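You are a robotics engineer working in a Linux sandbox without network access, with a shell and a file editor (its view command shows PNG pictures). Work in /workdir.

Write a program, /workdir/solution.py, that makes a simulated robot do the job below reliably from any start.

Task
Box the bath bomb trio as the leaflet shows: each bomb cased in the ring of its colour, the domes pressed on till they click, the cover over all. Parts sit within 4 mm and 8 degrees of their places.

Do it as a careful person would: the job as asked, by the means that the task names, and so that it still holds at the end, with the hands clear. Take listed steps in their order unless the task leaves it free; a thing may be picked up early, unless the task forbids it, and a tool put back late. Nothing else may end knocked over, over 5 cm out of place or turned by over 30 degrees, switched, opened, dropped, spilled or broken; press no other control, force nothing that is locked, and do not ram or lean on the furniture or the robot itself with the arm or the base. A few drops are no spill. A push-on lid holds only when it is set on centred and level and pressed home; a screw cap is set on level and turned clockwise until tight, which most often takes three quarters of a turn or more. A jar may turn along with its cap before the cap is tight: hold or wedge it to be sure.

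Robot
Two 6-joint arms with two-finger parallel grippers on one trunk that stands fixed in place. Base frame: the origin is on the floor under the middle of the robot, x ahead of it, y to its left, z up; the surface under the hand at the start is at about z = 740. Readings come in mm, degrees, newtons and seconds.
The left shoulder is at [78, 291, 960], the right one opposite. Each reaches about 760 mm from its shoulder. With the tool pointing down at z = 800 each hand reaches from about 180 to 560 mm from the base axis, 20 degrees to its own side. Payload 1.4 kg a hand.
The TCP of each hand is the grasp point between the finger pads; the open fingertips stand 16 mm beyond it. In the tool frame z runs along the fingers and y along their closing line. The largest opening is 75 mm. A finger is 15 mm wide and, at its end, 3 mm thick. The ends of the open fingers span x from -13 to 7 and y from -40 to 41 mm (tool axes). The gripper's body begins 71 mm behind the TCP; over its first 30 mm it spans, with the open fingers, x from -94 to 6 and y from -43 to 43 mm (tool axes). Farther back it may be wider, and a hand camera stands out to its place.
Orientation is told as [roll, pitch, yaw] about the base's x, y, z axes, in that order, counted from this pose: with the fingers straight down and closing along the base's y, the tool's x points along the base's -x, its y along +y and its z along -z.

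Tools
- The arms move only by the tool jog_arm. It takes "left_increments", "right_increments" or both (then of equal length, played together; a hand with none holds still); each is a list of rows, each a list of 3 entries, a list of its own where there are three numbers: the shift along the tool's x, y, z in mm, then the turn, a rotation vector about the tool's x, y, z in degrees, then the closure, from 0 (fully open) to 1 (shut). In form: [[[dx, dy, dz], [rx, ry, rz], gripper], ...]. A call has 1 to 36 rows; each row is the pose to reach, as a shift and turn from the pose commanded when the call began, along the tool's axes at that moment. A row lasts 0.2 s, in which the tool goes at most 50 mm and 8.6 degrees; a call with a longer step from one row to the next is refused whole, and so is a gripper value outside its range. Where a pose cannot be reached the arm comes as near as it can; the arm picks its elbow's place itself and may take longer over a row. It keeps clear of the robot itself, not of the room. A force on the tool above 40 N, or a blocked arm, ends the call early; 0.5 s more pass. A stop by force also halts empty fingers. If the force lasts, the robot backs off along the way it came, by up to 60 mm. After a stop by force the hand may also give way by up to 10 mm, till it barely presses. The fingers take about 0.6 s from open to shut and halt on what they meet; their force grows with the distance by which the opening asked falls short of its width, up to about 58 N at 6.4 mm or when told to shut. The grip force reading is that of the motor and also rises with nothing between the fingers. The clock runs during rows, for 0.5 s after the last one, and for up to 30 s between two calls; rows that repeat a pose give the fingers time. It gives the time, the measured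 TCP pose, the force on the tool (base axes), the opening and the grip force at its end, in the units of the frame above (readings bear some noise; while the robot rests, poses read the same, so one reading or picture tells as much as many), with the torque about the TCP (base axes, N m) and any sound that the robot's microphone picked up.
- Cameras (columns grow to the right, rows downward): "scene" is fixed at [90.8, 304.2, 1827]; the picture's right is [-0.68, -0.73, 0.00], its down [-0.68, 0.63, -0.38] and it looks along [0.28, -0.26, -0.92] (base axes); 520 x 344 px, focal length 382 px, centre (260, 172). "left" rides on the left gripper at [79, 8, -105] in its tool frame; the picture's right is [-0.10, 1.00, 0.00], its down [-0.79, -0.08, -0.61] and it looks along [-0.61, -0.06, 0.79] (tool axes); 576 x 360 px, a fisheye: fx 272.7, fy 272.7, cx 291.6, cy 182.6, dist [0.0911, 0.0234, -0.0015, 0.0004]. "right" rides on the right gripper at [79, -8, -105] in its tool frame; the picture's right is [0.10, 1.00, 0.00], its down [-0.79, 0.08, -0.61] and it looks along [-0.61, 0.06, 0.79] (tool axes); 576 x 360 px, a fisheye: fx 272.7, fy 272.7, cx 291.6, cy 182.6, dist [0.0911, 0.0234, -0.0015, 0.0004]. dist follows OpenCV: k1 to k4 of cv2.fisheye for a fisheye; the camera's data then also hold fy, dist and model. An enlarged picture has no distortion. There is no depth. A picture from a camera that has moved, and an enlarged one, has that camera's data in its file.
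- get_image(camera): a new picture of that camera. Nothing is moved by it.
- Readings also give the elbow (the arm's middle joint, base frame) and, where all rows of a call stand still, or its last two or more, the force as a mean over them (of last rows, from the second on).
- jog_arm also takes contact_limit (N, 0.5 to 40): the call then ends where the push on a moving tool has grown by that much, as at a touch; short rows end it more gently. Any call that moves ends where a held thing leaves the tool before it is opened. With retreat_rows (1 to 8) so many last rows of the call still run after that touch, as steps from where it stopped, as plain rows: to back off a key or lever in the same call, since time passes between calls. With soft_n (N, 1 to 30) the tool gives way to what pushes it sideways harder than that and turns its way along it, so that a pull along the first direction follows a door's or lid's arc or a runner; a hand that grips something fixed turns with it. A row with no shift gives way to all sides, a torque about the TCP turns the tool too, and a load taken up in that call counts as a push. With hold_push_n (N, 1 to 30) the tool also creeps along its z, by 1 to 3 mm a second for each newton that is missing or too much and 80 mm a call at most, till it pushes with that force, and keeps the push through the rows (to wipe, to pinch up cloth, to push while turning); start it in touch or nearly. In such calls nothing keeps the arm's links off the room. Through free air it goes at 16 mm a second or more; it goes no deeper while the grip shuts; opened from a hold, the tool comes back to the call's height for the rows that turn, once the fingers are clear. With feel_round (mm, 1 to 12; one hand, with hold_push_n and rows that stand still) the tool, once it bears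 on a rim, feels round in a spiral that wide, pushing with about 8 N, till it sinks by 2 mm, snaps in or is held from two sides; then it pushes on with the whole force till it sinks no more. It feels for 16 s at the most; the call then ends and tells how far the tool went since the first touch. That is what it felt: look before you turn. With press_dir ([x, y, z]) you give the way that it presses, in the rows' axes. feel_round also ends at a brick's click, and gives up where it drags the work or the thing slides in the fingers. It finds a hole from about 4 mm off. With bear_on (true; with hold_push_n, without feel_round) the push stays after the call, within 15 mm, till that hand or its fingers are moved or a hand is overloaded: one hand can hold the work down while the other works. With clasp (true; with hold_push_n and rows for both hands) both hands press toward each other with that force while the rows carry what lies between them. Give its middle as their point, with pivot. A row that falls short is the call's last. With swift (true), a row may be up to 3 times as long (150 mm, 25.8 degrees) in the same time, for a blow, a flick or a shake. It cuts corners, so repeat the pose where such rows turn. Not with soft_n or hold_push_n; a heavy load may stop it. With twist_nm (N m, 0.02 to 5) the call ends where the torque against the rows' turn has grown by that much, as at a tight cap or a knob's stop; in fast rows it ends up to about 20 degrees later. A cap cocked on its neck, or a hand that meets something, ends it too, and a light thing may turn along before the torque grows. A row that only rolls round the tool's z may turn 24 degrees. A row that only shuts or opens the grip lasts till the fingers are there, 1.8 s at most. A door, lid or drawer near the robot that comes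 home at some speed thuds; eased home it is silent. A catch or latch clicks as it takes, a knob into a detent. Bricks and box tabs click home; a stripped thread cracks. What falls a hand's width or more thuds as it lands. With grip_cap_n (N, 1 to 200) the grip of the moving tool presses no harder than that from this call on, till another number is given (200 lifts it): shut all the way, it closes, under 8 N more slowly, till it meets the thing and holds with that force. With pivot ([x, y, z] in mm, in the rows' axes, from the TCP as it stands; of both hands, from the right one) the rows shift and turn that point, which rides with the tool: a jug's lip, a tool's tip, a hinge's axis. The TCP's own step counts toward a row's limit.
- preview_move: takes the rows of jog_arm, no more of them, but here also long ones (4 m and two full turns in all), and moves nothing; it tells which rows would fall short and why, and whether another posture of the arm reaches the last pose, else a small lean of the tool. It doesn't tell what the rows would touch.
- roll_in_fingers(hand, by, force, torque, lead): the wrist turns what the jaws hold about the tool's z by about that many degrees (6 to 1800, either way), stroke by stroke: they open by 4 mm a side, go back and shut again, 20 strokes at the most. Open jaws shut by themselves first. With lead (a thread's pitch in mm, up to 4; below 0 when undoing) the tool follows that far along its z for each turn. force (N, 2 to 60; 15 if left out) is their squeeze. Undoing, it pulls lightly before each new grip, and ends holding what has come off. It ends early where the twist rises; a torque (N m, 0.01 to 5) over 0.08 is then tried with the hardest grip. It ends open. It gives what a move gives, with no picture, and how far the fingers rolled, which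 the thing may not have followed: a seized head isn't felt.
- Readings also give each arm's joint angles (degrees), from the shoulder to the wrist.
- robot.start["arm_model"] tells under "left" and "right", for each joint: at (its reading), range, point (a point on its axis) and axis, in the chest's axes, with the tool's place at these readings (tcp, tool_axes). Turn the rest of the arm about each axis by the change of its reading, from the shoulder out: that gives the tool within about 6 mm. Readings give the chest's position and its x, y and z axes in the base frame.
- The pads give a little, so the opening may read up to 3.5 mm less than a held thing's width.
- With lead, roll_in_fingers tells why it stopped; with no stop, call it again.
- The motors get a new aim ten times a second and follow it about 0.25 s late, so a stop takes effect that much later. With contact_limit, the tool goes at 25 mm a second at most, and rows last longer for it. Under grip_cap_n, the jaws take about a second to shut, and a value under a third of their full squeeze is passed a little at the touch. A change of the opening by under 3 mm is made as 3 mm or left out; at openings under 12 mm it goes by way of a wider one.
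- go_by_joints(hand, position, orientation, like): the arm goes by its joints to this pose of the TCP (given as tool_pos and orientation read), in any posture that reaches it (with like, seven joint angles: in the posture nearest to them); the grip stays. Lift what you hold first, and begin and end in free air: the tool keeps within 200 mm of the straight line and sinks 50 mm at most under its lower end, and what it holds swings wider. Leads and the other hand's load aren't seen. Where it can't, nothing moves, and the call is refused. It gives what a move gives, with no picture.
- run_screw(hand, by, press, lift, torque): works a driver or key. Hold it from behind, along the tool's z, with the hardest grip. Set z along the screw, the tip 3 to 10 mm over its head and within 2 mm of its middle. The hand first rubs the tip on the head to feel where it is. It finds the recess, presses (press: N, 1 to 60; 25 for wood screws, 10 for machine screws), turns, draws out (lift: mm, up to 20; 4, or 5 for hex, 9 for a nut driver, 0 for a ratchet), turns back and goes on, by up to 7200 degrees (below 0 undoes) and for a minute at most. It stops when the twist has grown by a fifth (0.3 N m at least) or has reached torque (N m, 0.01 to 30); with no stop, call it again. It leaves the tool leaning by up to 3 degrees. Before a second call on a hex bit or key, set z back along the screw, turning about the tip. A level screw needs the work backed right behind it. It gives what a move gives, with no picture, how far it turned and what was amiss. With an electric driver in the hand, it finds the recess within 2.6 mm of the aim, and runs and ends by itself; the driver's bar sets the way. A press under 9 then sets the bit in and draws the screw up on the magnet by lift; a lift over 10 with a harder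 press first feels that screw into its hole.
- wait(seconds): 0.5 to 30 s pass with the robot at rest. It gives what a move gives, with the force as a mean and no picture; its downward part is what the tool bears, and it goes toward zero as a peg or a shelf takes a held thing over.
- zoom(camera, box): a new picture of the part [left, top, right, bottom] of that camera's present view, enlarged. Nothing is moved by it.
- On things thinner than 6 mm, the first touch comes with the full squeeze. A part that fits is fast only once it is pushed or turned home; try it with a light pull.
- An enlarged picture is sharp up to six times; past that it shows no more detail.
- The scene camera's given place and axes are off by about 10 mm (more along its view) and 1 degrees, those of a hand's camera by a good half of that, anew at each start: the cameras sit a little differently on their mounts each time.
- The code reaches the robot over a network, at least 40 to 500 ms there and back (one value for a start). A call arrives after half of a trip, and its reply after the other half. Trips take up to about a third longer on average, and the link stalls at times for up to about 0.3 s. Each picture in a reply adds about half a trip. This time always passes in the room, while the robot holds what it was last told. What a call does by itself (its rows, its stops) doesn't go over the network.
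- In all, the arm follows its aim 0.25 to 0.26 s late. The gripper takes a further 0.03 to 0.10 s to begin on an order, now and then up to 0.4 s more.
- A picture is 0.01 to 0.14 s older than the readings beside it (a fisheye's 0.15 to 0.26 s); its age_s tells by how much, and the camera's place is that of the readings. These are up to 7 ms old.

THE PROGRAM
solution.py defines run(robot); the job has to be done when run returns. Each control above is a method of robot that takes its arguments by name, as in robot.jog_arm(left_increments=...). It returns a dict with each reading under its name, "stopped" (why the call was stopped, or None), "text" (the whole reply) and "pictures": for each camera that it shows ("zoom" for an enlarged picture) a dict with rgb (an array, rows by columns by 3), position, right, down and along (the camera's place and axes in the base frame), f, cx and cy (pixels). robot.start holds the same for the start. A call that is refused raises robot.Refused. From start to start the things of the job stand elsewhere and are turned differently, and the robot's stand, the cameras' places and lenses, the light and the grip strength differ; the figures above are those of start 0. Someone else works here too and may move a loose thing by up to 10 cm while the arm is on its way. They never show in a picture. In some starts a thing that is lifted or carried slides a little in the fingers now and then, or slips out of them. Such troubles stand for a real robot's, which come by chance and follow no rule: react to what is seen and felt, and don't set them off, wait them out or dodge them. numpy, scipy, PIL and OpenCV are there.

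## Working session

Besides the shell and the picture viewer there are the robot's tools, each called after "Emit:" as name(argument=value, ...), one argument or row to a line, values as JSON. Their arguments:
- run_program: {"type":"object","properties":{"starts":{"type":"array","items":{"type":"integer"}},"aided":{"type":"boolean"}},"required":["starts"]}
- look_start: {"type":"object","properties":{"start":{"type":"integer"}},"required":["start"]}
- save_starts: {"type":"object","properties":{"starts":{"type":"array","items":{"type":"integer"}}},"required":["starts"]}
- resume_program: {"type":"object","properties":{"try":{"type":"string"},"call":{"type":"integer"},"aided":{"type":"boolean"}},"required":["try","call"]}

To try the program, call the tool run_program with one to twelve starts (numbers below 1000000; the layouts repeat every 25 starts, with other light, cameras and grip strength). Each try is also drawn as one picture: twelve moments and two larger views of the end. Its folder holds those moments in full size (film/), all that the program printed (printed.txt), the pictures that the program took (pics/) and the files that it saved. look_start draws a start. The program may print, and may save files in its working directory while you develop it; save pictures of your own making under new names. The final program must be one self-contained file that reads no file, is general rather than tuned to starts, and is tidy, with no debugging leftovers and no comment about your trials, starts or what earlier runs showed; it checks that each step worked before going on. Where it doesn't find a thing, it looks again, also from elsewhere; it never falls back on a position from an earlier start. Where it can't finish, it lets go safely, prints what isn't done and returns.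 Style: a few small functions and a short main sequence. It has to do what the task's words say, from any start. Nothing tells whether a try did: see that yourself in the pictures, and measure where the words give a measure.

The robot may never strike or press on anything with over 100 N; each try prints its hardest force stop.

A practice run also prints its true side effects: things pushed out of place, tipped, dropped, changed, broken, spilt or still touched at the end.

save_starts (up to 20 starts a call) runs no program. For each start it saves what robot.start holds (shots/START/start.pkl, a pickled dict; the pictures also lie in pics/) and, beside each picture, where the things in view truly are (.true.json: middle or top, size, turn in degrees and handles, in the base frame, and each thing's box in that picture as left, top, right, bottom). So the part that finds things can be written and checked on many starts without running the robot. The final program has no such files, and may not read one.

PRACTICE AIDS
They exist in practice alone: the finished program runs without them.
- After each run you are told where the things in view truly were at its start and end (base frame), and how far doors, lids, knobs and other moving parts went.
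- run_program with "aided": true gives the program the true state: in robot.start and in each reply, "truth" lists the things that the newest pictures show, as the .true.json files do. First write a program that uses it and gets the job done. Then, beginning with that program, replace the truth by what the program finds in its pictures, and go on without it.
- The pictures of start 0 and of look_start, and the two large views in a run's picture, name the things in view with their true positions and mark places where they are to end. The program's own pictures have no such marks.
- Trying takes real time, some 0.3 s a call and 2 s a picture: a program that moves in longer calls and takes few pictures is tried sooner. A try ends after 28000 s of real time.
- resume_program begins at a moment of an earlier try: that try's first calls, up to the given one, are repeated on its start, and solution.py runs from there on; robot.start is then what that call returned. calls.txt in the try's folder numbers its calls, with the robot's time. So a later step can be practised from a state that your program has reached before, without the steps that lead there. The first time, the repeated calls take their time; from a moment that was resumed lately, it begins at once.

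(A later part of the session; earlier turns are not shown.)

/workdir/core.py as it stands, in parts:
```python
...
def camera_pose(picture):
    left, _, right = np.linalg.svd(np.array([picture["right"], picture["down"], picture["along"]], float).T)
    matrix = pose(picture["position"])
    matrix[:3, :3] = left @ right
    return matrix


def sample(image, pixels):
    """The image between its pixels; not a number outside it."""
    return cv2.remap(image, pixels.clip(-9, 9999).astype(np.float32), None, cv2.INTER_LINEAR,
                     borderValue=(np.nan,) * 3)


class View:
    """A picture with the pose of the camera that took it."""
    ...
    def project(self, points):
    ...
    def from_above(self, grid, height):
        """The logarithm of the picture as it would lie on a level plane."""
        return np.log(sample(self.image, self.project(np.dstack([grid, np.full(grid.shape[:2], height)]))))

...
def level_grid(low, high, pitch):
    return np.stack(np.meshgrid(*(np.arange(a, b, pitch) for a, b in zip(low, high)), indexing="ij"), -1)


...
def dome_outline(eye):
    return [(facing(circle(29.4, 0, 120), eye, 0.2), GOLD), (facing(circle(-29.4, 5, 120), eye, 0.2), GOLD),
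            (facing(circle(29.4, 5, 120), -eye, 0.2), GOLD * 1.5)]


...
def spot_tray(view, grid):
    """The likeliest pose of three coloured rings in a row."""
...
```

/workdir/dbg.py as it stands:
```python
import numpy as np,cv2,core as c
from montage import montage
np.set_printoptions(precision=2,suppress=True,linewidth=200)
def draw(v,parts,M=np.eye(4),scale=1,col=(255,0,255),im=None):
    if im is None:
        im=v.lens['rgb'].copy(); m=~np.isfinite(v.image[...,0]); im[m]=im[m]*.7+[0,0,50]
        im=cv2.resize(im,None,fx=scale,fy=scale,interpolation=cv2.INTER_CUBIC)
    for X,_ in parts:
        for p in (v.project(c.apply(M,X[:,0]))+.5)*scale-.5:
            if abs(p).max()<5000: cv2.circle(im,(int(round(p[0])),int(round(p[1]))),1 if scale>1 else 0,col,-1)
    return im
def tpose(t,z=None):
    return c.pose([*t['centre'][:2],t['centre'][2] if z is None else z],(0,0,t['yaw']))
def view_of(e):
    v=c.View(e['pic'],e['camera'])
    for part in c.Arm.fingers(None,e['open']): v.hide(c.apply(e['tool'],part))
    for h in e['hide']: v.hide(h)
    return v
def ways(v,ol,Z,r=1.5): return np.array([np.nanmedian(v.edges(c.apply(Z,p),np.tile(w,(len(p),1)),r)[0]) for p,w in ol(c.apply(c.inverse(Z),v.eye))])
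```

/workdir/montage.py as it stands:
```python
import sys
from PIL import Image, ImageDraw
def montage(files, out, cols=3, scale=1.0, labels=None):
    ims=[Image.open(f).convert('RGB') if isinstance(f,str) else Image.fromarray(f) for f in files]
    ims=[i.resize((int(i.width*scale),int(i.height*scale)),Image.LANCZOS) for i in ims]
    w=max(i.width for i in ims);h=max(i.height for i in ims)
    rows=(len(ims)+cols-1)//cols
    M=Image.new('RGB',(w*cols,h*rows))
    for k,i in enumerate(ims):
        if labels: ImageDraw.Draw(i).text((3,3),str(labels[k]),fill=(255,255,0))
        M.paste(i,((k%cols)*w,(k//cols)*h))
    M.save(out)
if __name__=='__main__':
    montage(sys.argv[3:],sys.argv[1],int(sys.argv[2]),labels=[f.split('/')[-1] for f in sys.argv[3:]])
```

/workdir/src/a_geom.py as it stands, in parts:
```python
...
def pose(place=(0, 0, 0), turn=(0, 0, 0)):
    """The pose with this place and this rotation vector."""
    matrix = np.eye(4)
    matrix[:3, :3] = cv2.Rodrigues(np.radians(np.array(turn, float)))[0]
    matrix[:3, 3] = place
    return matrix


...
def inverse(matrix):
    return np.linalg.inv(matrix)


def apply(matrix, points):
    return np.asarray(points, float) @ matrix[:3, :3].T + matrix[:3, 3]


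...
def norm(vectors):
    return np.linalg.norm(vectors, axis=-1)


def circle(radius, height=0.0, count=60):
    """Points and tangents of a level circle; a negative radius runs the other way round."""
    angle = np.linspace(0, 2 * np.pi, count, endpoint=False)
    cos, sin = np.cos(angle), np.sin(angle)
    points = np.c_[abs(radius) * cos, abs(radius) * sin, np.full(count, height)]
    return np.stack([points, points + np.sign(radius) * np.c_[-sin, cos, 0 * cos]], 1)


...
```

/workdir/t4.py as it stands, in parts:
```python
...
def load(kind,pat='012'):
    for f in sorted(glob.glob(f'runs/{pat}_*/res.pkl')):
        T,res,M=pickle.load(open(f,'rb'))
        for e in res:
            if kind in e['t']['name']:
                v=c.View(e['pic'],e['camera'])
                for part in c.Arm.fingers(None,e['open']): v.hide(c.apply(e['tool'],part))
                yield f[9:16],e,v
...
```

Emit:
resume_program(
  try="016_start0",
  call=297,
  aided=true,
)

```text
start 0: the program ran to its end; ended at 709 s after 114 calls; force stops 0; side effects: none; picture: runs/019_start0/film.png
truly, at the start (base frame, mm): gift tray middle [363.0, -28.0, 755.0], turned -154.0 degrees; case cup middle [295.0, 159.0, 760.0], turned 153.0 degrees; small bath bomb middle [576.0, 327.0, 762.0], turned 104.0 degrees; case cup middle [345.0, 434.0, 757.0], turned 153.0 degrees; small bath bomb middle [444.0, 347.0, 768.0], turned 59.0 degrees; case cup middle [309.0, 319.0, 760.0], turned 38.0 degrees; small bath bomb middle [399.0, 180.0, 772.0], turned -90.0 degrees; ribboned cover middle [552.0, -366.0, 788.0], turned -170.0 degrees; case dome middle [327.0, -163.0, 762.0], turned 105.0 degrees; case dome middle [307.0, -260.0, 762.0], turned 80.0 degrees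; case dome middle [352.0, -363.0, 762.0], turned 115.0 degrees; bath bomb board middle [399.0, -10.0, 747.0], turned -90.0 degrees; bath bomb leaflet middle [697.0, 21.0, 873.0], turned -85.0 degrees
truly, at the end (base frame, mm): gift tray middle [364.0, -27.0, 755.0], turned -155.0 degrees; case cup middle [426.0, 3.0, 766.0], turned 174.0 degrees; small bath bomb middle [427.0, 4.0, 778.0], turned 89.0 degrees; case cup middle [363.0, -27.0, 766.0], turned 115.0 degrees; small bath bomb middle [362.0, -26.0, 778.0], turned 31.0 degrees; case cup middle [301.0, -57.0, 766.0], turned 25.0 degrees; small bath bomb middle [302.0, -56.0, 778.0], turned -84.0 degrees; ribboned cover middle [544.0, -359.0, 788.0], turned -170.0 degrees; case dome middle [427.0, 3.0, 791.0], turned 115.0 degrees; case dome middle [307.0, -260.0, 762.0], turned 80.0 degrees; case dome middle [352.0, -363.0, 762.0], turned 115.0 degrees; bath bomb board middle [399.0, -10.0, 747.0], turned -90.0 degrees; bath bomb leaflet middle [697.0, 21.0, 873.0], turned -85.0 degrees
```

```bash
cd /workdir && cat runs/019_start0/log.txt
```

```text
  1 cover 0.97 0.79 [ 555.13 -364.81  811.15] tilt [-0.43  0.78] moved [ 3.13  1.19 -0.85]
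  2 cover 0.93 0.84 [ 555.21 -363.74  811.3 ] tilt [-0.24  0.94] moved [0.08 1.06 0.15]
  3 cover 0.89 0.86 [ 557.07 -363.91  811.09] tilt [1.22 0.89] moved [ 1.85 -0.17 -0.22]
pre [ 0.87  0.2  -3.49 -0.09  1.55  0.52] [([554.0, -365.0, 788.0], -169.0, 2, [743.0, 834.0])]
grip 22.8 22.1
  4 gripped 0.88 0.71 [ 555.23 -363.19  811.05] tilt [-0.27  0.54] moved [-1.84  0.72 -0.04]
gripped [-1.98  1.22 -0.38  0.09 -1.43 -0.59] [([553.0, -364.0, 788.0], -170.0, 0, [746.0, 831.0])]
  5 held 0.90 0.70 [ 553.03 -360.43  864.77] tilt [  2.8  -11.94] moved [-2.82  3.73 -2.77]
held [-1.96  4.22 -2.8  12.82 -1.18 -1.6 ] [([549.0, -357.0, 843.0], -171.0, 13, [791.0, 895.0])] 20.0
  6 held 0.90 0.70 [ 551.89 -360.74  865.33] tilt [  3.03 -11.83] moved [-2.8   3.78 -2.77]
carried [-1.92  4.27 -2.79 12.91 -1.15 -1.55] [([548.0, -359.0, 843.0], -171.0, 13, [790.0, 896.0])] 19.9
  7 cover 0.93 0.78 [ 550.5  -351.96  811.17] tilt [-0.39  0.82] moved [-6.57 11.95  0.09]
  8 cover 0.92 0.76 [ 550.59 -351.93  809.55] tilt [-0.26  0.92] moved [ 0.09  0.03 -1.63]
  9 cover 0.90 0.83 [ 550.52 -351.64  809.59] tilt [-0.33  0.95] moved [-0.07  0.29  0.04]
  10 cover 0.84 0.81 [ 550.57 -351.78  809.75] tilt [-0.29  0.91] moved [ 0.05 -0.14  0.17]
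pre [ 0.28  0.13 -0.8  -0.06 -0.1  -0.14] [([547.0, -353.0, 788.0], -171.0, 0, [746.0, 830.0])]
grip 21.6 20.9
  11 gripped 0.83 0.86 [ 550.63 -351.5   809.8 ] tilt [-0.42  1.07] moved [0.06 0.28 0.05]
gripped [-0.16  0.1  -0.06 -0.18 -0.    0.06] [([548.0, -353.0, 788.0], -170.0, 0, [746.0, 831.0])]
  12 held 0.84 0.86 [ 546.88 -352.38  863.11] tilt [-0.7   7.97] moved [-0.05 -1.67 -1.23]
held [-0.32 -1.63 -1.25 -7.33  0.15  0.32] [([544.0, -356.0, 842.0], -170.0, 7, [793.0, 890.0])] 19.7
  13 held 0.83 0.86 [ 546.88 -352.41  865.09] tilt [-0.67  7.92] moved [-0.04 -1.69 -1.25]
carried [-0.32 -1.65 -1.27 -7.47  0.15  0.32] [([544.0, -357.0, 844.0], -170.0, 7, [795.0, 892.0])] 19.7
  14 cover 0.96 0.78 [ 551.2  -356.85  809.72] tilt [-0.35  0.78] moved [ 0.63 -5.07 -0.03]
no reach
  15 cover 0.99 1.00 [ 553.96 -359.13  811.07] tilt [-0.22 -0.21] moved [ 2.76 -2.29  1.35]
  16 cover 0.98 0.98 [ 553.37 -359.25  810.84] tilt [-0.12 -0.44] moved [-0.58 -0.12 -0.23]
  17 cover 0.87 0.97 [ 553.96 -358.45  810.49] tilt [-0.2  -0.34] moved [ 0.59  0.81 -0.35]
pre [ 1.12  0.06  0.45  0.2  -0.3  -0.22] [([548.0, -358.0, 788.0], -169.0, 0, [746.0, 830.0])]
grip 71.1 21.3
  18 gripped 0.88 0.98 [ 552.89 -358.79  810.53] tilt [-0.03 -0.26] moved [-1.07 -0.34  0.04]
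gripped [-1.4  -0.03 -0.04  0.06  0.17  0.  ] [([547.0, -358.0, 788.0], -169.0, 0, [746.0, 831.0])]
  19 held 0.90 0.98 [ 551.13 -358.94  870.14] tilt [ 0.44 -0.41] moved [-1.41 -0.27 -0.11]
held [-1.44  0.02 -0.11  0.19  0.32  0.1 ] [([546.0, -358.0, 848.0], -169.0, 0, [805.0, 891.0])] 71.1
  20 held 0.90 0.98 [ 551.85 -358.66  868.73] tilt [ 0.36 -0.42] moved [-1.42 -0.24 -0.13]
carried [-1.44  0.04 -0.13  0.18  0.33  0.11] [([546.0, -359.0, 847.0], -170.0, 0, [804.0, 890.0])] 71.1
  21 cover 1.00 1.00 [ 550.51 -359.62  811.02] tilt [-0.14 -0.33] moved [-3.46 -1.18  0.53]
  22 cover 0.83 0.51 [ 548.2  -358.58  809.28] tilt [-0.48  0.84] moved [-2.31  1.04 -1.74]
  23 cover 0.75 0.64 [ 548.62 -356.86  808.82] tilt [-0.52  0.81] moved [ 0.42  1.72 -0.46]
  24 cover 0.68 0.69 [ 554.32 -357.74  807.64] tilt [2.39 1.37] moved [ 5.7  -0.89 -1.19]
pre [ 4.57 -2.31 -1.45 -0.03  2.94 -1.1 ] [([544.0, -359.0, 788.0], -169.0, 0, [746.0, 830.0])]
grip 19.6 23.2
  25 gripped 0.62 0.69 [ 547.32 -356.94  809.26] tilt [-0.48  1.  ] moved [-7.    0.8   1.63]
gripped [-7.04  2.48  0.94 -0.17 -2.79  0.88] [([544.0, -358.0, 788.0], -169.0, 0, [746.0, 831.0])]
  26 held 0.62 0.69 [ 542.61 -356.16  863.35] tilt [0.44 0.94] moved [-7.18  1.21  1.28]
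held [-6.91  2.47  0.9  -0.16 -2.88  0.85] [([539.0, -357.0, 842.0], -169.0, 1, [798.0, 886.0])] 19.6
  27 held 0.65 0.69 [ 542.35 -356.09  864.  ] tilt [0.45 0.59] moved [-7.61  1.28  1.43]
carried [-7.33  2.62  1.01 -0.13 -2.91  0.96] [([539.0, -358.0, 843.0], -169.0, 1, [799.0, 887.0])] 19.6
  28 cover 0.86 0.55 [ 548.02 -357.73  809.13] tilt [-0.53  0.78] moved [-6.3   0.01  1.49]
```

```bash
cd /workdir && cat > t10.py <<'E'
from dbg import *
import pickle,glob
G=c.level_grid((200,-300),(700,300),2); out={}
for f in sorted(glob.glob('runs/009_start*/res.pkl')):
    s=int(f.split('start')[1].split('/')[0]); T,res=pickle.load(open(f,'rb')); known=tpose([t for t in T if 'tray' in t['name']][0],764); V=[]
    for e in res:
        cam=c.camera_pose(e['pic'])
        if e['box'] is None:
            v=c.View(e['pic'],cam); P=c.spot_tray(v,G); F,g,_=c.fit(v,c.tray_outline,P,[20,20,20,6,6,6],(8,8,6,4,2.5,1.5,1,1)); fix=known@c.inverse(F); cam0=cam
            side=c.SIDE[e['hand']]; mount=np.eye(4); mount[:3,:3]=np.array([[-.1*side,1,0],[-.79,-.08*side,-.61],[-.61,-.06*side,.79]]).T; mount[:3,3]=[79,8*side,-105]
            tool=fix@cam@c.inverse(mount)
        V.append(dict(pic=e['pic'],camera=fix@cam,tool=tool,open=75,hide=[],k=e['k'],hand=e['hand'],box=e['box'],g=g))
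    out[s]=(T,V); print(s,[round(v['g'],2) for v in V[::4]])
pickle.dump(out,open('survey009.pkl','wb'))
T,V=out[20]
montage([view_of(e).lens['rgb'][::-1,::-1].copy() for e in V if e['box'] is None and e['hand']=='right'],'v/a.png',cols=2,scale=1.2)
print(V[1]['pic']['rgb'].shape,V[1]['pic']['f'])
E
python3 t10.py
```

```text
Traceback (most recent call last):
  File "/workdir/t10.py", line 9, in <module>
    v=c.View(e['pic'],cam); P=c.spot_tray(v,G); F,g,_=c.fit(v,c.tray_outline,P,[20,20,20,6,6,6],(8,8,6,4,2.5,1.5,1,1)); fix=known@c.inverse(F); cam0=cam
                                                      ~~~~~^^^^^^^^^^^^^^^^^^^^^^^^^^^^^^^^^^^^^^^^^^^^^^^^^^^^^^^^^^^
  File "/workdir/core.py", line 186, in fit
    place = start.copy()
            ^^^^^^^^^^
AttributeError: 'NoneType' object has no attribute 'copy'
```

View /workdir/v/a.png

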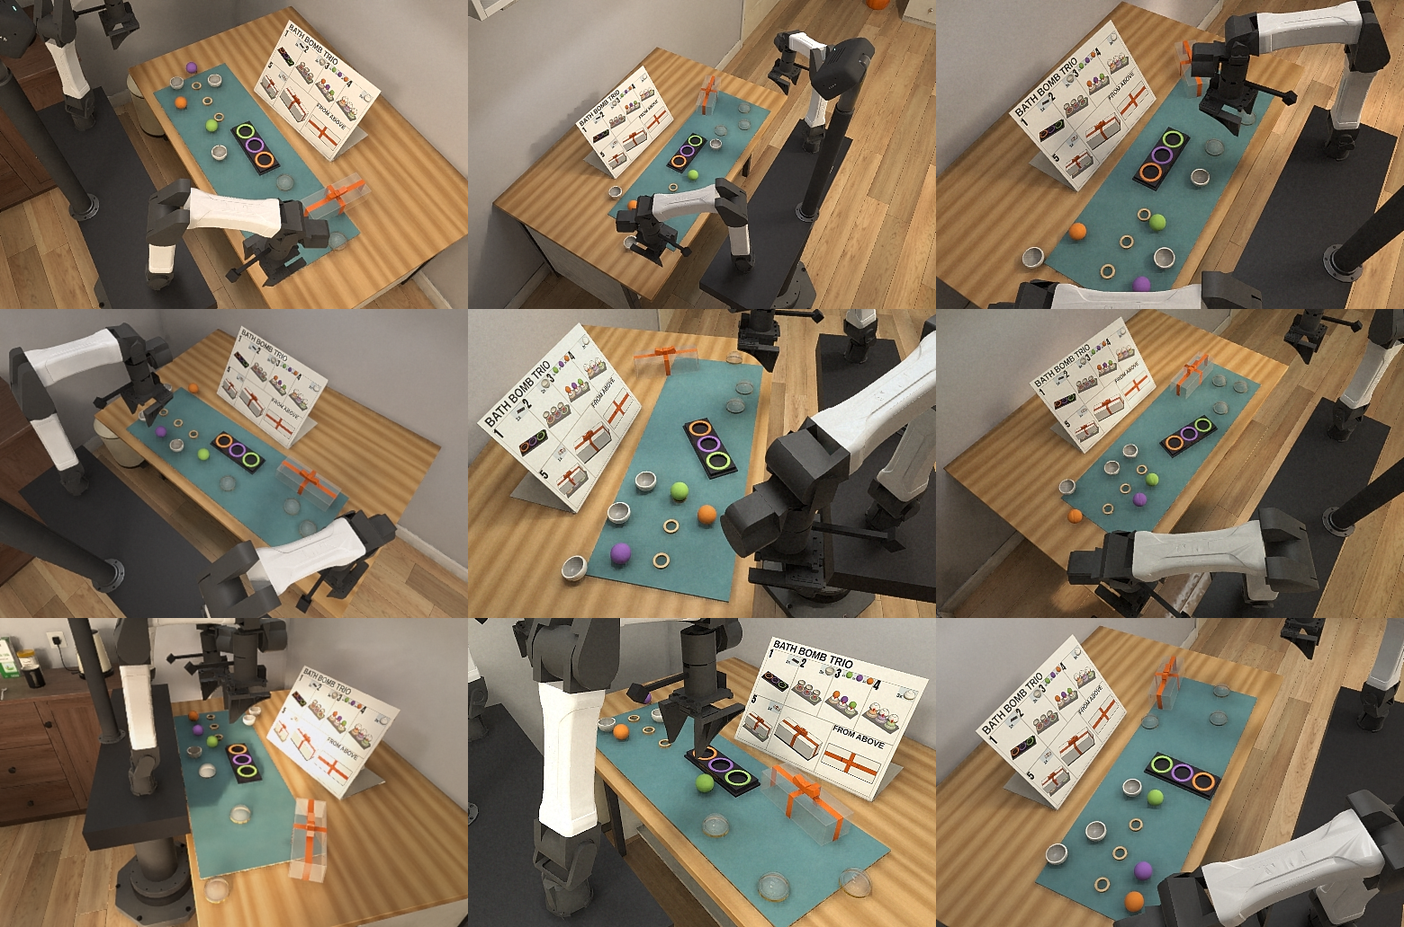

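```bash
cd /workdir && cat > t10.py <<'E'
from dbg import *
import pickle,glob
TC=pickle.load(open('truecam009.pkl','rb')); print(type(TC),list(TC)[:5],TC[list(TC)[0]])
E
python3 t10.py; grep -l truecam *.py; cat pnp2.py | head -40; cat t3.py
```

```text
<class 'dict'> [(0, 'left', 0), (0, 'right', 0), (0, 'left', 3), (0, 'right', 3), (1, 'left', 0)] [[   0.07    0.81    0.58  215.53]
 [   1.     -0.04   -0.06  400.23]
 [  -0.02    0.58   -0.81 1111.49]
 [   0.      0.      0.      1.  ]]
col.py
lab.py
t1.py
t10.py
t2.py
t3.py
from pnp import *
import cam
def model2(T,eye):
    C=[]
    for t in T:
        c=np.array(t['centre'])
        if t['name']=='gift tray':
            u=rz(t['yaw'])[:,0]
            for k in(-1,0,1):
                for r,s,kind in((31,1,0),(24.7,-1,1)): C.append((circle([*(c+66*k*u)[:2],764],r),s,kind,c))
        if t['name']=='small bath bomb':
            c=c.copy(); c[2]=t['foot_top_z'][0]+22.5; C.append((sphere(c,22.5,eye),1,2,c))
    return C
for f in sorted(glob.glob(f'runs/008*/res.pkl')):
    T,res=pickle.load(open(f,'rb')); out=pickle.load(open(f.replace('res.pkl','pnp.pkl'),'rb'))
    ims=[];B=[]
    for o in out:
        e=[e for e in res if e['hand']==o['hand'] and (e['q']==o['q']).all()][0]
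        v=View(e['pic'],o['p'],o['R']); S=sat(v)
        for it in range(3):
            C=model2(T,v.p); E=[edges(v,S,[c[:2]],2) for c in C]
            X,uv,n=[np.concatenate(x) for x in zip(*E)]; kind=np.concatenate([[c[2]]*len(x[0]) for c,x in zip(C,E)]).astype(int)
            p1,R1=v.p.copy(),v.R.copy()
            def fn(x):
                v.p=p1+x[:3]; v.R=R1@Rot.from_rotvec(x[3:6],degrees=True).as_matrix()
                return np.r_[((v.proj(X)-uv)*n).sum(1)+x[6:][kind],x[6:]*.01,(x[7]-x[6])*3,(x[8]-x[6])*3]
            r=least_squares(fn,np.zeros(9),loss='cauchy',f_scale=.3); fn(r.x)
        cov=np.linalg.inv(r.jac.T@r.jac)[:6,:6]
        o.update(p=v.p,R=v.R,cov=cov,med=np.median(abs(r.fun))); B.append(np.r_[r.x[6:],o['med']])
        ims.append(draw(v,[c[0] for c in C]))
    print(f,len(out),np.median(B,0))
    pickle.dump(out,open(f.replace('res.pkl','pnp2.pkl'),'wb'))
from montage import montage
montage(ims[2:20:5],'v/m.png',2)
import pickle,time
from dbg import *
from scipy.optimize import least_squares
TC=pickle.load(open('truecam009.pkl','rb'))
def sph(eye,r=22.5):
    D=np.linalg.norm(eye); a=np.cross([0,0,1],eye/D); s=np.linalg.norm(a)
    return c.apply(c.pose(eye*r*r/D**2,a/s*np.degrees(np.arctan2(s,eye[2]/D))),c.circle(r*np.sqrt(1-r*r/D**2)))
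COL={'orange':np.array([3,-3,0.]),'purple':np.array([1.5,-3,1.5]),'green':np.array([0,2,-2.])}
out=[]
for (s,h,k),M in TC.items():
    if h!='left': continue
    T,res=pickle.load(open(f'runs/009_start{s}/res.pkl','rb'))
    t=[t for t in T if t['name']=='gift tray'][0]; W=tpose(t,764)
    B=[np.r_[b['centre'][:2],b['foot_top_z'][0]+22.5] for b in T if b['name']=='small bath bomb']
    O=[];RG=[]
    for z in res:
        if z['hand']==h and z['k']==k and z['box']:
            v=c.View(z['pic'],M)
            for b in B:
                uv=v.project(b)
                if uv.min()>50 and uv.max()<526:
                    F,g,_=max((c.fit(v,lambda e:[(sph(e),w)],c.pose(b),[10,10,10,.1,.1,.1]) for w in COL.values()),key=lambda r:r[1])
                    if g>.7:O.append((b,F[:3,3]))
            for o in(-66,0,66):
                b=c.apply(W,[o,0,0]); uv=v.project(b)
                if uv.min()>50 and uv.max()<526:
                    F,g,_=c.fit(v,lambda e:[(c.circle(r),c.BRIGHT*2) for r in(31.27,-23.96)],c.pose(b),[10,10,10,3,3,3])
                    if g>.85:RG.append((o,F[:3,3]))
    if len({tuple(b) for b,_ in O})<2 or len({o for o,_ in RG})<3: continue
    def f(x):
        N=c.inverse(M@c.pose(x[:3],x[3:6])); u=lambda p:p/np.linalg.norm(p)
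        P=O+[(c.apply(W,[o*x[6]/66,0,0]),F) for o,F in RG]
        return np.concatenate([300*(u(c.apply(N,b))-u(c.apply(c.inverse(M),F))) for b,F in P])
    r=least_squares(f,np.r_[np.zeros(6),66]); sd=np.sqrt(np.linalg.inv(r.jac.T@r.jac)[6,6])*.3
    N=c.inverse(M@c.pose(r.x[:3],r.x[3:6]))
    print(s,k,len(O),r.x[6].round(2),sd.round(2),r.fun.std().round(2),np.array([22.5*np.linalg.norm(c.apply(N,b))/np.linalg.norm(F-M[:3,3]) for b,F in O]))
```

```bash
cd /workdir && python3 - <<'E'
from dbg import *
import pickle,truths
ims=[]
for s in (20,24):
    T,res=pickle.load(open(f'runs/009_start{s}/res.pkl','rb'))
    ims+=[e['pic']['rgb'][::-1,::-1].copy() for e in res if e['box'] is None and e['hand']=='right' and e['k']<3]
montage([ims[i] for i in (0,3,1,4,2,5)],'v/a.png',cols=2,scale=1.1)
for s in range(25):
    T=truths.load(s); L=[t for t in T if 'leaflet' in t['name']]; P=np.array([t['centre'][:2] for t in T if t['name'].split()[-1] in('cup','bomb','dome')])
    D=c.norm(P[:,None]-P)+1000*np.eye(len(P)); print(s,L[0]['centre'][:2],L[0]['yaw'],len(P),round(D.min()),end=' | ')
E
```

```text
0 [697.0, 21.0] -85.0 9 99 | Traceback (most recent call last):
  File "<stdin>", line 10, in <module>
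IndexError: list index out of range
```

View /workdir/v/a.png

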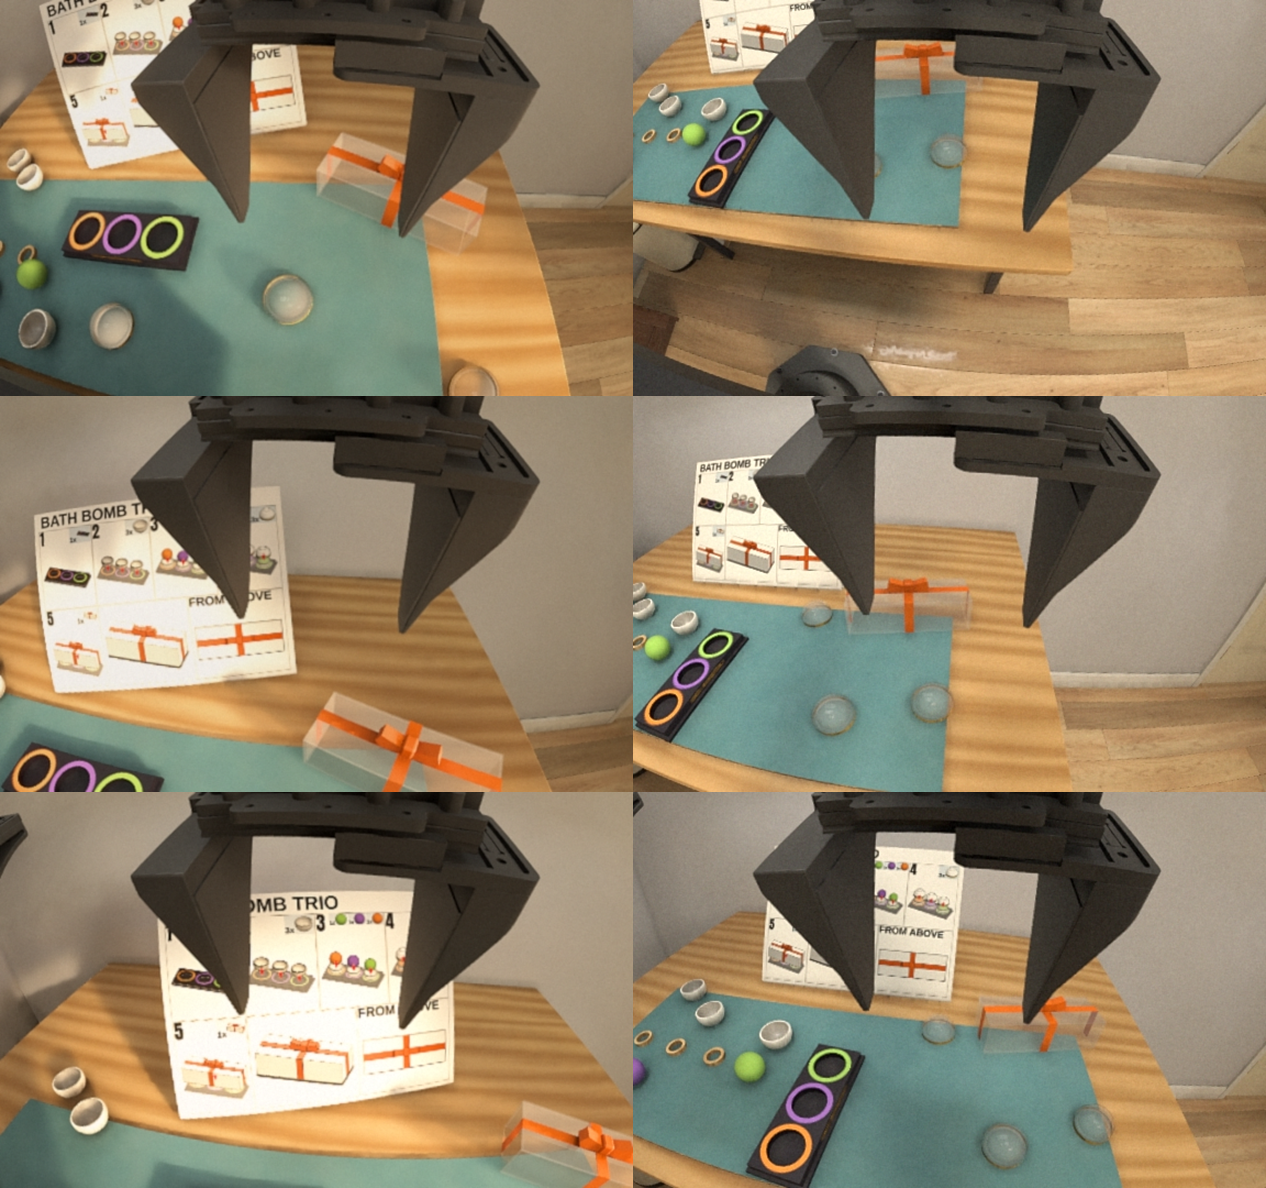

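```bash
cd /workdir && python3 - <<'E'
from dbg import *
import pickle,truths
for s in range(25):
    T=truths.load(s); L=[t for t in T if 'leaflet' in t['name']]; P=np.array([t['centre'][:2] for t in T if t['name'].split()[-1] in('cup','bomb','dome')])
    D=c.norm(P[:,None]-P)+1000*np.eye(len(P)); print(s,[(l['centre'][:2],l['yaw']) for l in L],len(P),round(D.min()),end=' | ')
E
```

```text
0 [([697.0, 21.0], -85.0)] 9 99 | 1 [] 9 110 | 2 [] 9 100 | 3 [] 9 104 | 4 [([693.0, 20.0], -82.0)] 9 92 | 5 [] 9 99 | 6 [] 9 75 | 7 [] 9 89 | 8 [([737.0, 117.0], -88.0)] 9 87 | 9 [] 9 92 | 10 [] 9 78 | 11 [] 9 106 | 12 [] 9 93 | 13 [] 9 95 | 14 [] 9 111 | 15 [([713.0, 105.0], -98.0)] 9 84 | 16 [] 9 98 | 17 [([726.0, 86.0], -84.0)] 9 107 | 18 [] 9 83 | 19 [] 9 99 | 20 [([659.0, -130.0], -75.0)] 9 89 | 21 [] 9 78 | 22 [] 9 72 | 23 [] 9 92 | 24 [] 9 75 | 
```

```bash
cd /workdir && cat > t10.py <<'E'
from dbg import *
import pickle,glob,time
from scipy.ndimage import maximum_filter
TC=pickle.load(open('truecam009.pkl','rb'))
def data():
    last=None
    for (s,h,k),M in TC.items():
        if s!=last: T,res=pickle.load(open(f'runs/009_start{s}/res.pkl','rb')); last=s
        e=[e for e in res if e['hand']==h and e['k']==k and e['box'] is None][0]
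        side=c.SIDE[h]; mount=np.eye(4); mount[:3,:3]=np.array([[-.1*side,1,0],[-.79,-.08*side,-.61],[-.61,-.06*side,.79]]).T; mount[:3,3]=[79,8*side,-105]
        yield s,h,k,T,view_of(dict(pic=e['pic'],camera=M,tool=M@c.inverse(mount),open=75,hide=[]))
def roundness(above,inner,outer,pitch=2,eps=.03):
    slopes=np.nan_to_num(cv2.Sobel(above,-1,1,0)+1j*cv2.Sobel(above,-1,0,1))/8
    field=(slopes**2).sum(2)/((abs(slopes)**2).sum(2)+eps**2)
    span=np.arange(-20,21)*pitch; z=span+1j*span[:,None]
    k=((abs(z)>=inner)&(abs(z)<=outer))*np.exp(2j*np.angle(z)); k/=abs(k).sum()
    return cv2.filter2D(field.real,-1,k.real)+cv2.filter2D(field.imag,-1,k.imag)
def peaks(m,G,th,size=21):
    P=np.argwhere((m==maximum_filter(m,size))&(m>th)); P=P[np.argsort(-m[tuple(P.T)])]; return [(m[tuple(p)],G[tuple(p)]) for p in P]
if __name__=='__main__':
  G=c.level_grid((130,-700),(800,700),2); R={}
  for s,h,k,T,v in data():
    tray=tpose([t for t in T if 'tray' in t['name']][0])
    for kind,z,r in(('cup',773,(22,28)),('dome',749,(26,33))):
        m=roundness(v.from_above(G,z),*r); P=peaks(m,G,.05); tr=[t for t in T if kind in t['name']]
        oth=np.array([t['centre'][:2] for t in T if t['name'].split()[-1] in('cup','dome','bomb')])
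        for t in tr:
            p=np.array(t['centre']); pix=v.project(p+c.circle(30,0,12)[:,0]); vis=np.isfinite(c.sample(v.image,pix[None])[0,:,0]).mean()
            ang=np.degrees(np.arctan2(c.norm((p-v.eye)[:2]),v.eye[2]-p[2]))
            if vis==1: R.setdefault((kind,'true'),[]).append((max([sc for sc,q in P if c.norm(q-p[:2])<12]+[0]),ang,s,t['foot_top_z'][0]))
        for sc,q in P:
            l=c.apply(c.inverse(tray),[*q,0])
            if c.norm(oth-q).min()>35 and (abs(l[0])>125 or abs(l[1])>55): R.setdefault((kind,'false'),[]).append((sc,*q,s))
  for k,r in R.items():
    r=np.array(r); print(k,len(r))
    if k[1]=='true':
        for a,b in((0,30),(30,40),(40,50),(50,70)): print('  ',a,np.sort(r[(r[:,1]>=a)&(r[:,1]<b),0])[:16])
    else: print(np.sort(r[:,0])[::-1][[0,2,5,10,20,40,80]])
E
time python3 t10.py
```

```text
('cup', 'true') 88
   0 [0.88 0.89 0.89 0.91 0.92 0.94 0.94 0.94]
   30 [0.86 0.89 0.9  0.9  0.91 0.91 0.92 0.93]
   40 [0.   0.74 0.74 0.76 0.78 0.78 0.78 0.79 0.8  0.8  0.81 0.82 0.82 0.83 0.84 0.84]
   50 [0. 0. 0. 0. 0. 0. 0. 0. 0. 0. 0. 0. 0. 0. 0. 0.]
('cup', 'false') 8779
[0.73 0.68 0.66 0.65 0.62 0.59 0.54]
('dome', 'false') 8201
[0.87 0.82 0.72 0.66 0.58 0.49 0.45]
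('dome', 'true') 92
   0 [0.   0.   0.59 0.71 0.71 0.73 0.73 0.75 0.76 0.76 0.78 0.78 0.79 0.79 0.79 0.8 ]
   30 [0.   0.   0.   0.   0.61 0.64 0.65 0.66 0.68 0.7  0.71 0.73 0.73 0.74 0.74 0.74]
   40 [0.   0.   0.   0.   0.   0.6  0.61 0.62 0.62 0.62 0.62 0.63 0.64 0.64 0.65 0.65]
   50 [0.   0.   0.   0.   0.   0.   0.   0.   0.   0.   0.   0.47 0.52 0.53 0.54 0.56]
real	0m8.893s
user	0m8.581s
sys	0m0.617s
```

```bash
cd /workdir && cat > t11.py <<'E'
from t10 import *
G=c.level_grid((130,-700),(800,700),2); ims=[]
for s,h,k,T,v in data():
    if (s,h,k) in((20,'right',0),(7,'right',3),(13,'right',0),(0,'left',0)):
        A=v.from_above(G,749); m=roundness(A,26,33); im=np.nan_to_num(np.exp(A)).clip(0,255).astype(np.uint8)
        for sc,q in peaks(m,G,.45):
            p=((q-G[0,0])/2).astype(int); cv2.circle(im,(p[1],p[0]),20,(255,0,255),1); cv2.putText(im,'%.2f'%sc,(p[1]-15,p[0]-22),0,.4,(255,255,0))
        for t in T:
            if 'dome' in t['name']: p=((t['centre'][:2]-G[0,0])/2).astype(int); cv2.circle(im,(p[1],p[0]),2,(255,0,0),-1)
        ims.append(im)
montage(ims,'v/a.png',cols=2)
E
python3 t11.py
```

```text
(no output)
```

View /workdir/v/a.png

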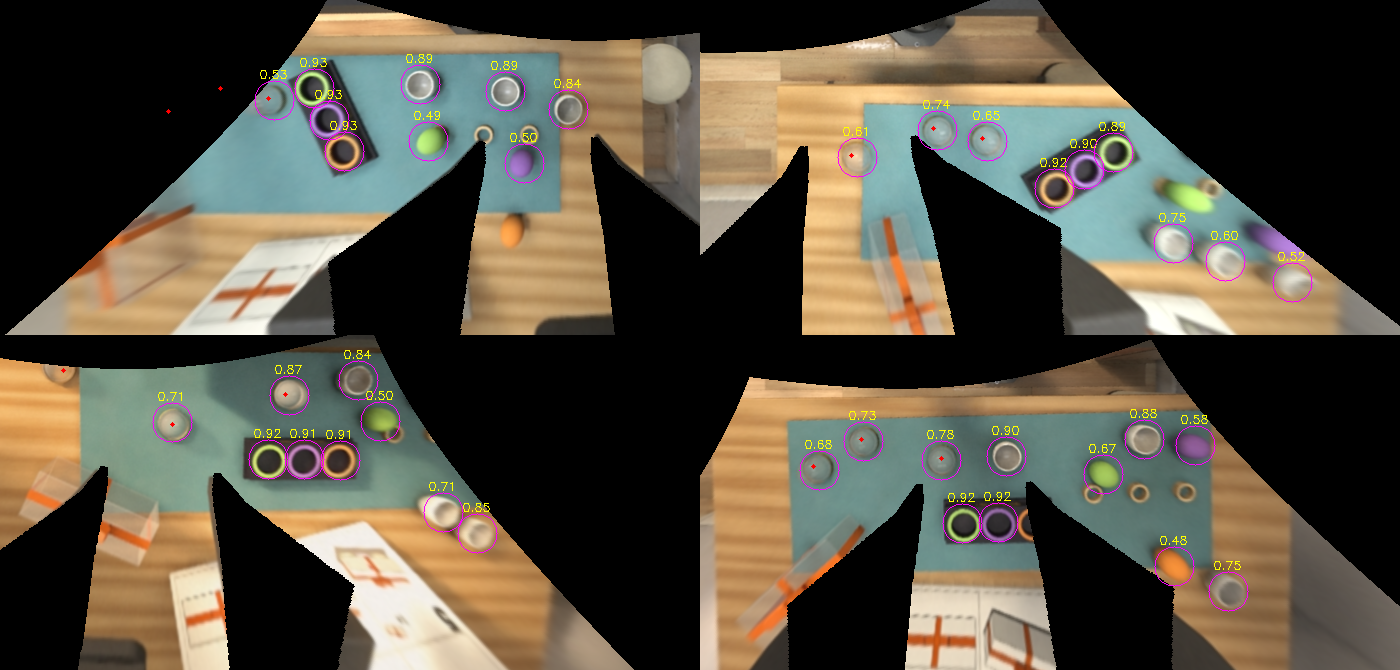

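```bash
cd /workdir && sed -n 3,40p runs/015_start0/solution.py; python3 - <<'E'
from dbg import *
import pickle
T,L,D,M=pickle.load(open('runs/016_start0/res.pkl','rb'))
for e in D:
    if e['tag'] in('dome','domeheld','pressed'):
        v=view_of(e); o=[]
        for sx,sy in (((1,1),) if e['tag']=='dome' else ((1,1),(1,.98),(1,.96),(1,.94),(1.02,.94))):
            ol=lambda eye:[(p*[sx,sy,1],w) for p,w in c.dome_outline(eye)]
            P=e['P'].copy(); z=P[:3,2]; y=e['tool'][:3,1]; x=np.cross(y,z); x/=c.norm(x); P[:3,0]=x; P[:3,1]=np.cross(z,x)
            Z,g,s=max((c.fit(v,ol,c.pose(d)@P,(10,10,10,5,5,.1),(5,4,2.5,1.5,1,1)) for d in((0,0,0),(-4,-4,4),(0,0,3),(0,0,-3))),key=lambda o:o[1])
            o.append('%.2f %s'%(g,c.apply(c.inverse(e['tool'])@Z,[0,0,8.5]).round(1)))
        print(e['tag'],e['open'],' | '.join(o))
E
```

```text
def run(robot):
    robot=Rec(robot); A,tray,T=setup(robot); a=A[0]; state={}
    hides=lambda:[filled(tray,k,v) for k,v in state.items()]
    try:
      for t,col in zip([t for t in T if 'cup' in t['name']],c.RINGS):
        P=c.pose([*t['centre'][:2],t['centre'][2]+14]); ring=c.apply(tray,(c.RINGS[col],0,0))
        lean=max(stance(a,P[:3,3])[1],stance(a,ring)[1]); st=stance(a,P[:3,3],[lean]); log('cup',t['centre'],t['tilt'],st)
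        H=pick(a,c.cup_outline,P,-4,st,15,'cup')
        goal,H,F=bring(a,H,c.cup_outline,'cup',tray,col,16,best_yaw(a,ring,tray,lean),hides(),(28,1,-26)); ring=c.apply(F,(c.RINGS[col],0,0))
        a.move(goal(5),60); a.settle(H[:3,3],ring+[0,0,21]); a.move(goal(-1),30); log('  at',c.apply(a.tool,H[:3,3])-ring,truth(robot,a,'cup',ring))
        a.grip(64); a.move(c.pose((0,0,50))@a.tool,60); a.grip(75); state[col]='cup'
        Z=measure(a,c.cup_outline,c.pose(ring+[0,0,16]),'seated',far=.3); F=see_tray(a,tray,hides()); log('  rel',c.twist(c.inverse(F)@Z)[:3],truth(robot,a,'cup',ring))
        a.move(c.pose((0,0,50))@a.tool)
      for t in [t for t in T if t['name']=='small bath bomb']:
        P=c.pose(t['centre']); st=stance(a,P[:3,3]); a.move(at(np.r_[P[:2,3],880],st)); v=a.look(ball(P[:3,3],45))
        rgb=np.log(c.sample(v.image,v.project(P[None,None,:3,3])))[0,0]; col=max(c.TINTS,key=lambda k:c.tint(rgb,*c.TINTS[k],.3)); ring=c.apply(tray,(c.RINGS[col],0,0)); log('bomb',col,t['centre'])
        ol=c.bomb_outline(col); free=(10,10,10,.01,.01,.01); lean=stance(a,ring)[1]
        H=pick(a,ol,P,1,st,15,'bomb',free); H=c.inverse(at([0,0,0],(0,lean),H[:3,3]))
        goal,H,F=bring(a,H,ol,'bomb',tray,col,25,best_yaw(a,ring,tray,lean),hides(),(23,15,-20),free=free); ring=c.apply(F,(c.RINGS[col],0,0))
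        a.move(goal(0),50); a.settle(H[:3,3],ring+[0,0,25]); log('  at',c.apply(a.tool,H[:3,3])-ring,truth(robot,a,'small',ring))
        a.grip(58); a.move(c.pose((0,0,50))@a.tool,60); a.grip(75); state[col]='bomb'
        Z=measure(a,ol,c.pose(ring+[0,0,14]),'seated',free=free,far=.3); F=see_tray(a,tray,hides()); log('  rel',c.twist(c.inverse(F)@Z)[:3],truth(robot,a,'small',ring),truth(robot,a,'cup',ring))
        a.move(c.pose((0,0,50))@a.tool)
      a.move(c.tool_pose((250,450,1000),0,0)); save(A,tray,T)
    finally: pickle.dump((T,robot.log,DATA,MOVES),open('res.pkl','wb'))
dome 75.0 0.76 [15.5 -1.9 64.9]
dome 75.0 0.85 [ 5.1 -0.2 31. ]
dome 75.0 0.79 [ 0.3 -0.3 10.1]
domeheld 54.5 0.83 [-3.1  0.6 15.4] | 0.99 [-1.6  0.4 13. ] | 0.99 [-0.2  0.2 10.7] | 0.99 [ 1.1 -0.   8.5] | 0.99 [ 0.8 -0.   8.7]
domeheld 54.5 0.79 [-3.1  0.6 15.3] | 0.85 [-1.6  0.4 12.9] | 0.87 [-0.2  0.2 10.5] | 0.88 [ 1.2 -0.   8.3] | 0.88 [ 0.9 -0.   8.5]
domeheld 54.5 0.77 [-3.3  0.6 16. ] | 0.83 [-1.8  0.4 13.5] | 0.83 [-0.4  0.2 11.1] | 0.85 [ 1.  -0.   8.8] | 0.84 [ 0.7 -0.1  9. ]
pressed 56.8 0.66 [ 0.4  0.1 10. ] | 0.67 [ 1.6 -0.1  7.9] | 0.69 [ 2.7 -0.2  5.9] | 0.67 [ 3.9 -0.4  3.9] | 0.67 [ 3.5 -0.4  4.2]
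pressed 56.8 0.65 [0.4 0.1 9.9] | 0.67 [ 1.6 -0.1  7.9] | 0.69 [ 2.8 -0.2  5.8] | 0.66 [ 3.9 -0.4  3.9] | 0.64 [ 4.8 -0.8 -1.4]
pressed 56.8 0.65 [0.4 0.1 9.5] | 0.65 [ 1.6 -0.   7.4] | 0.67 [ 2.7 -0.2  5.4] | 0.66 [ 3.9 -0.4  3.4] | 0.64 [ 4.8 -0.8 -1.8]
```

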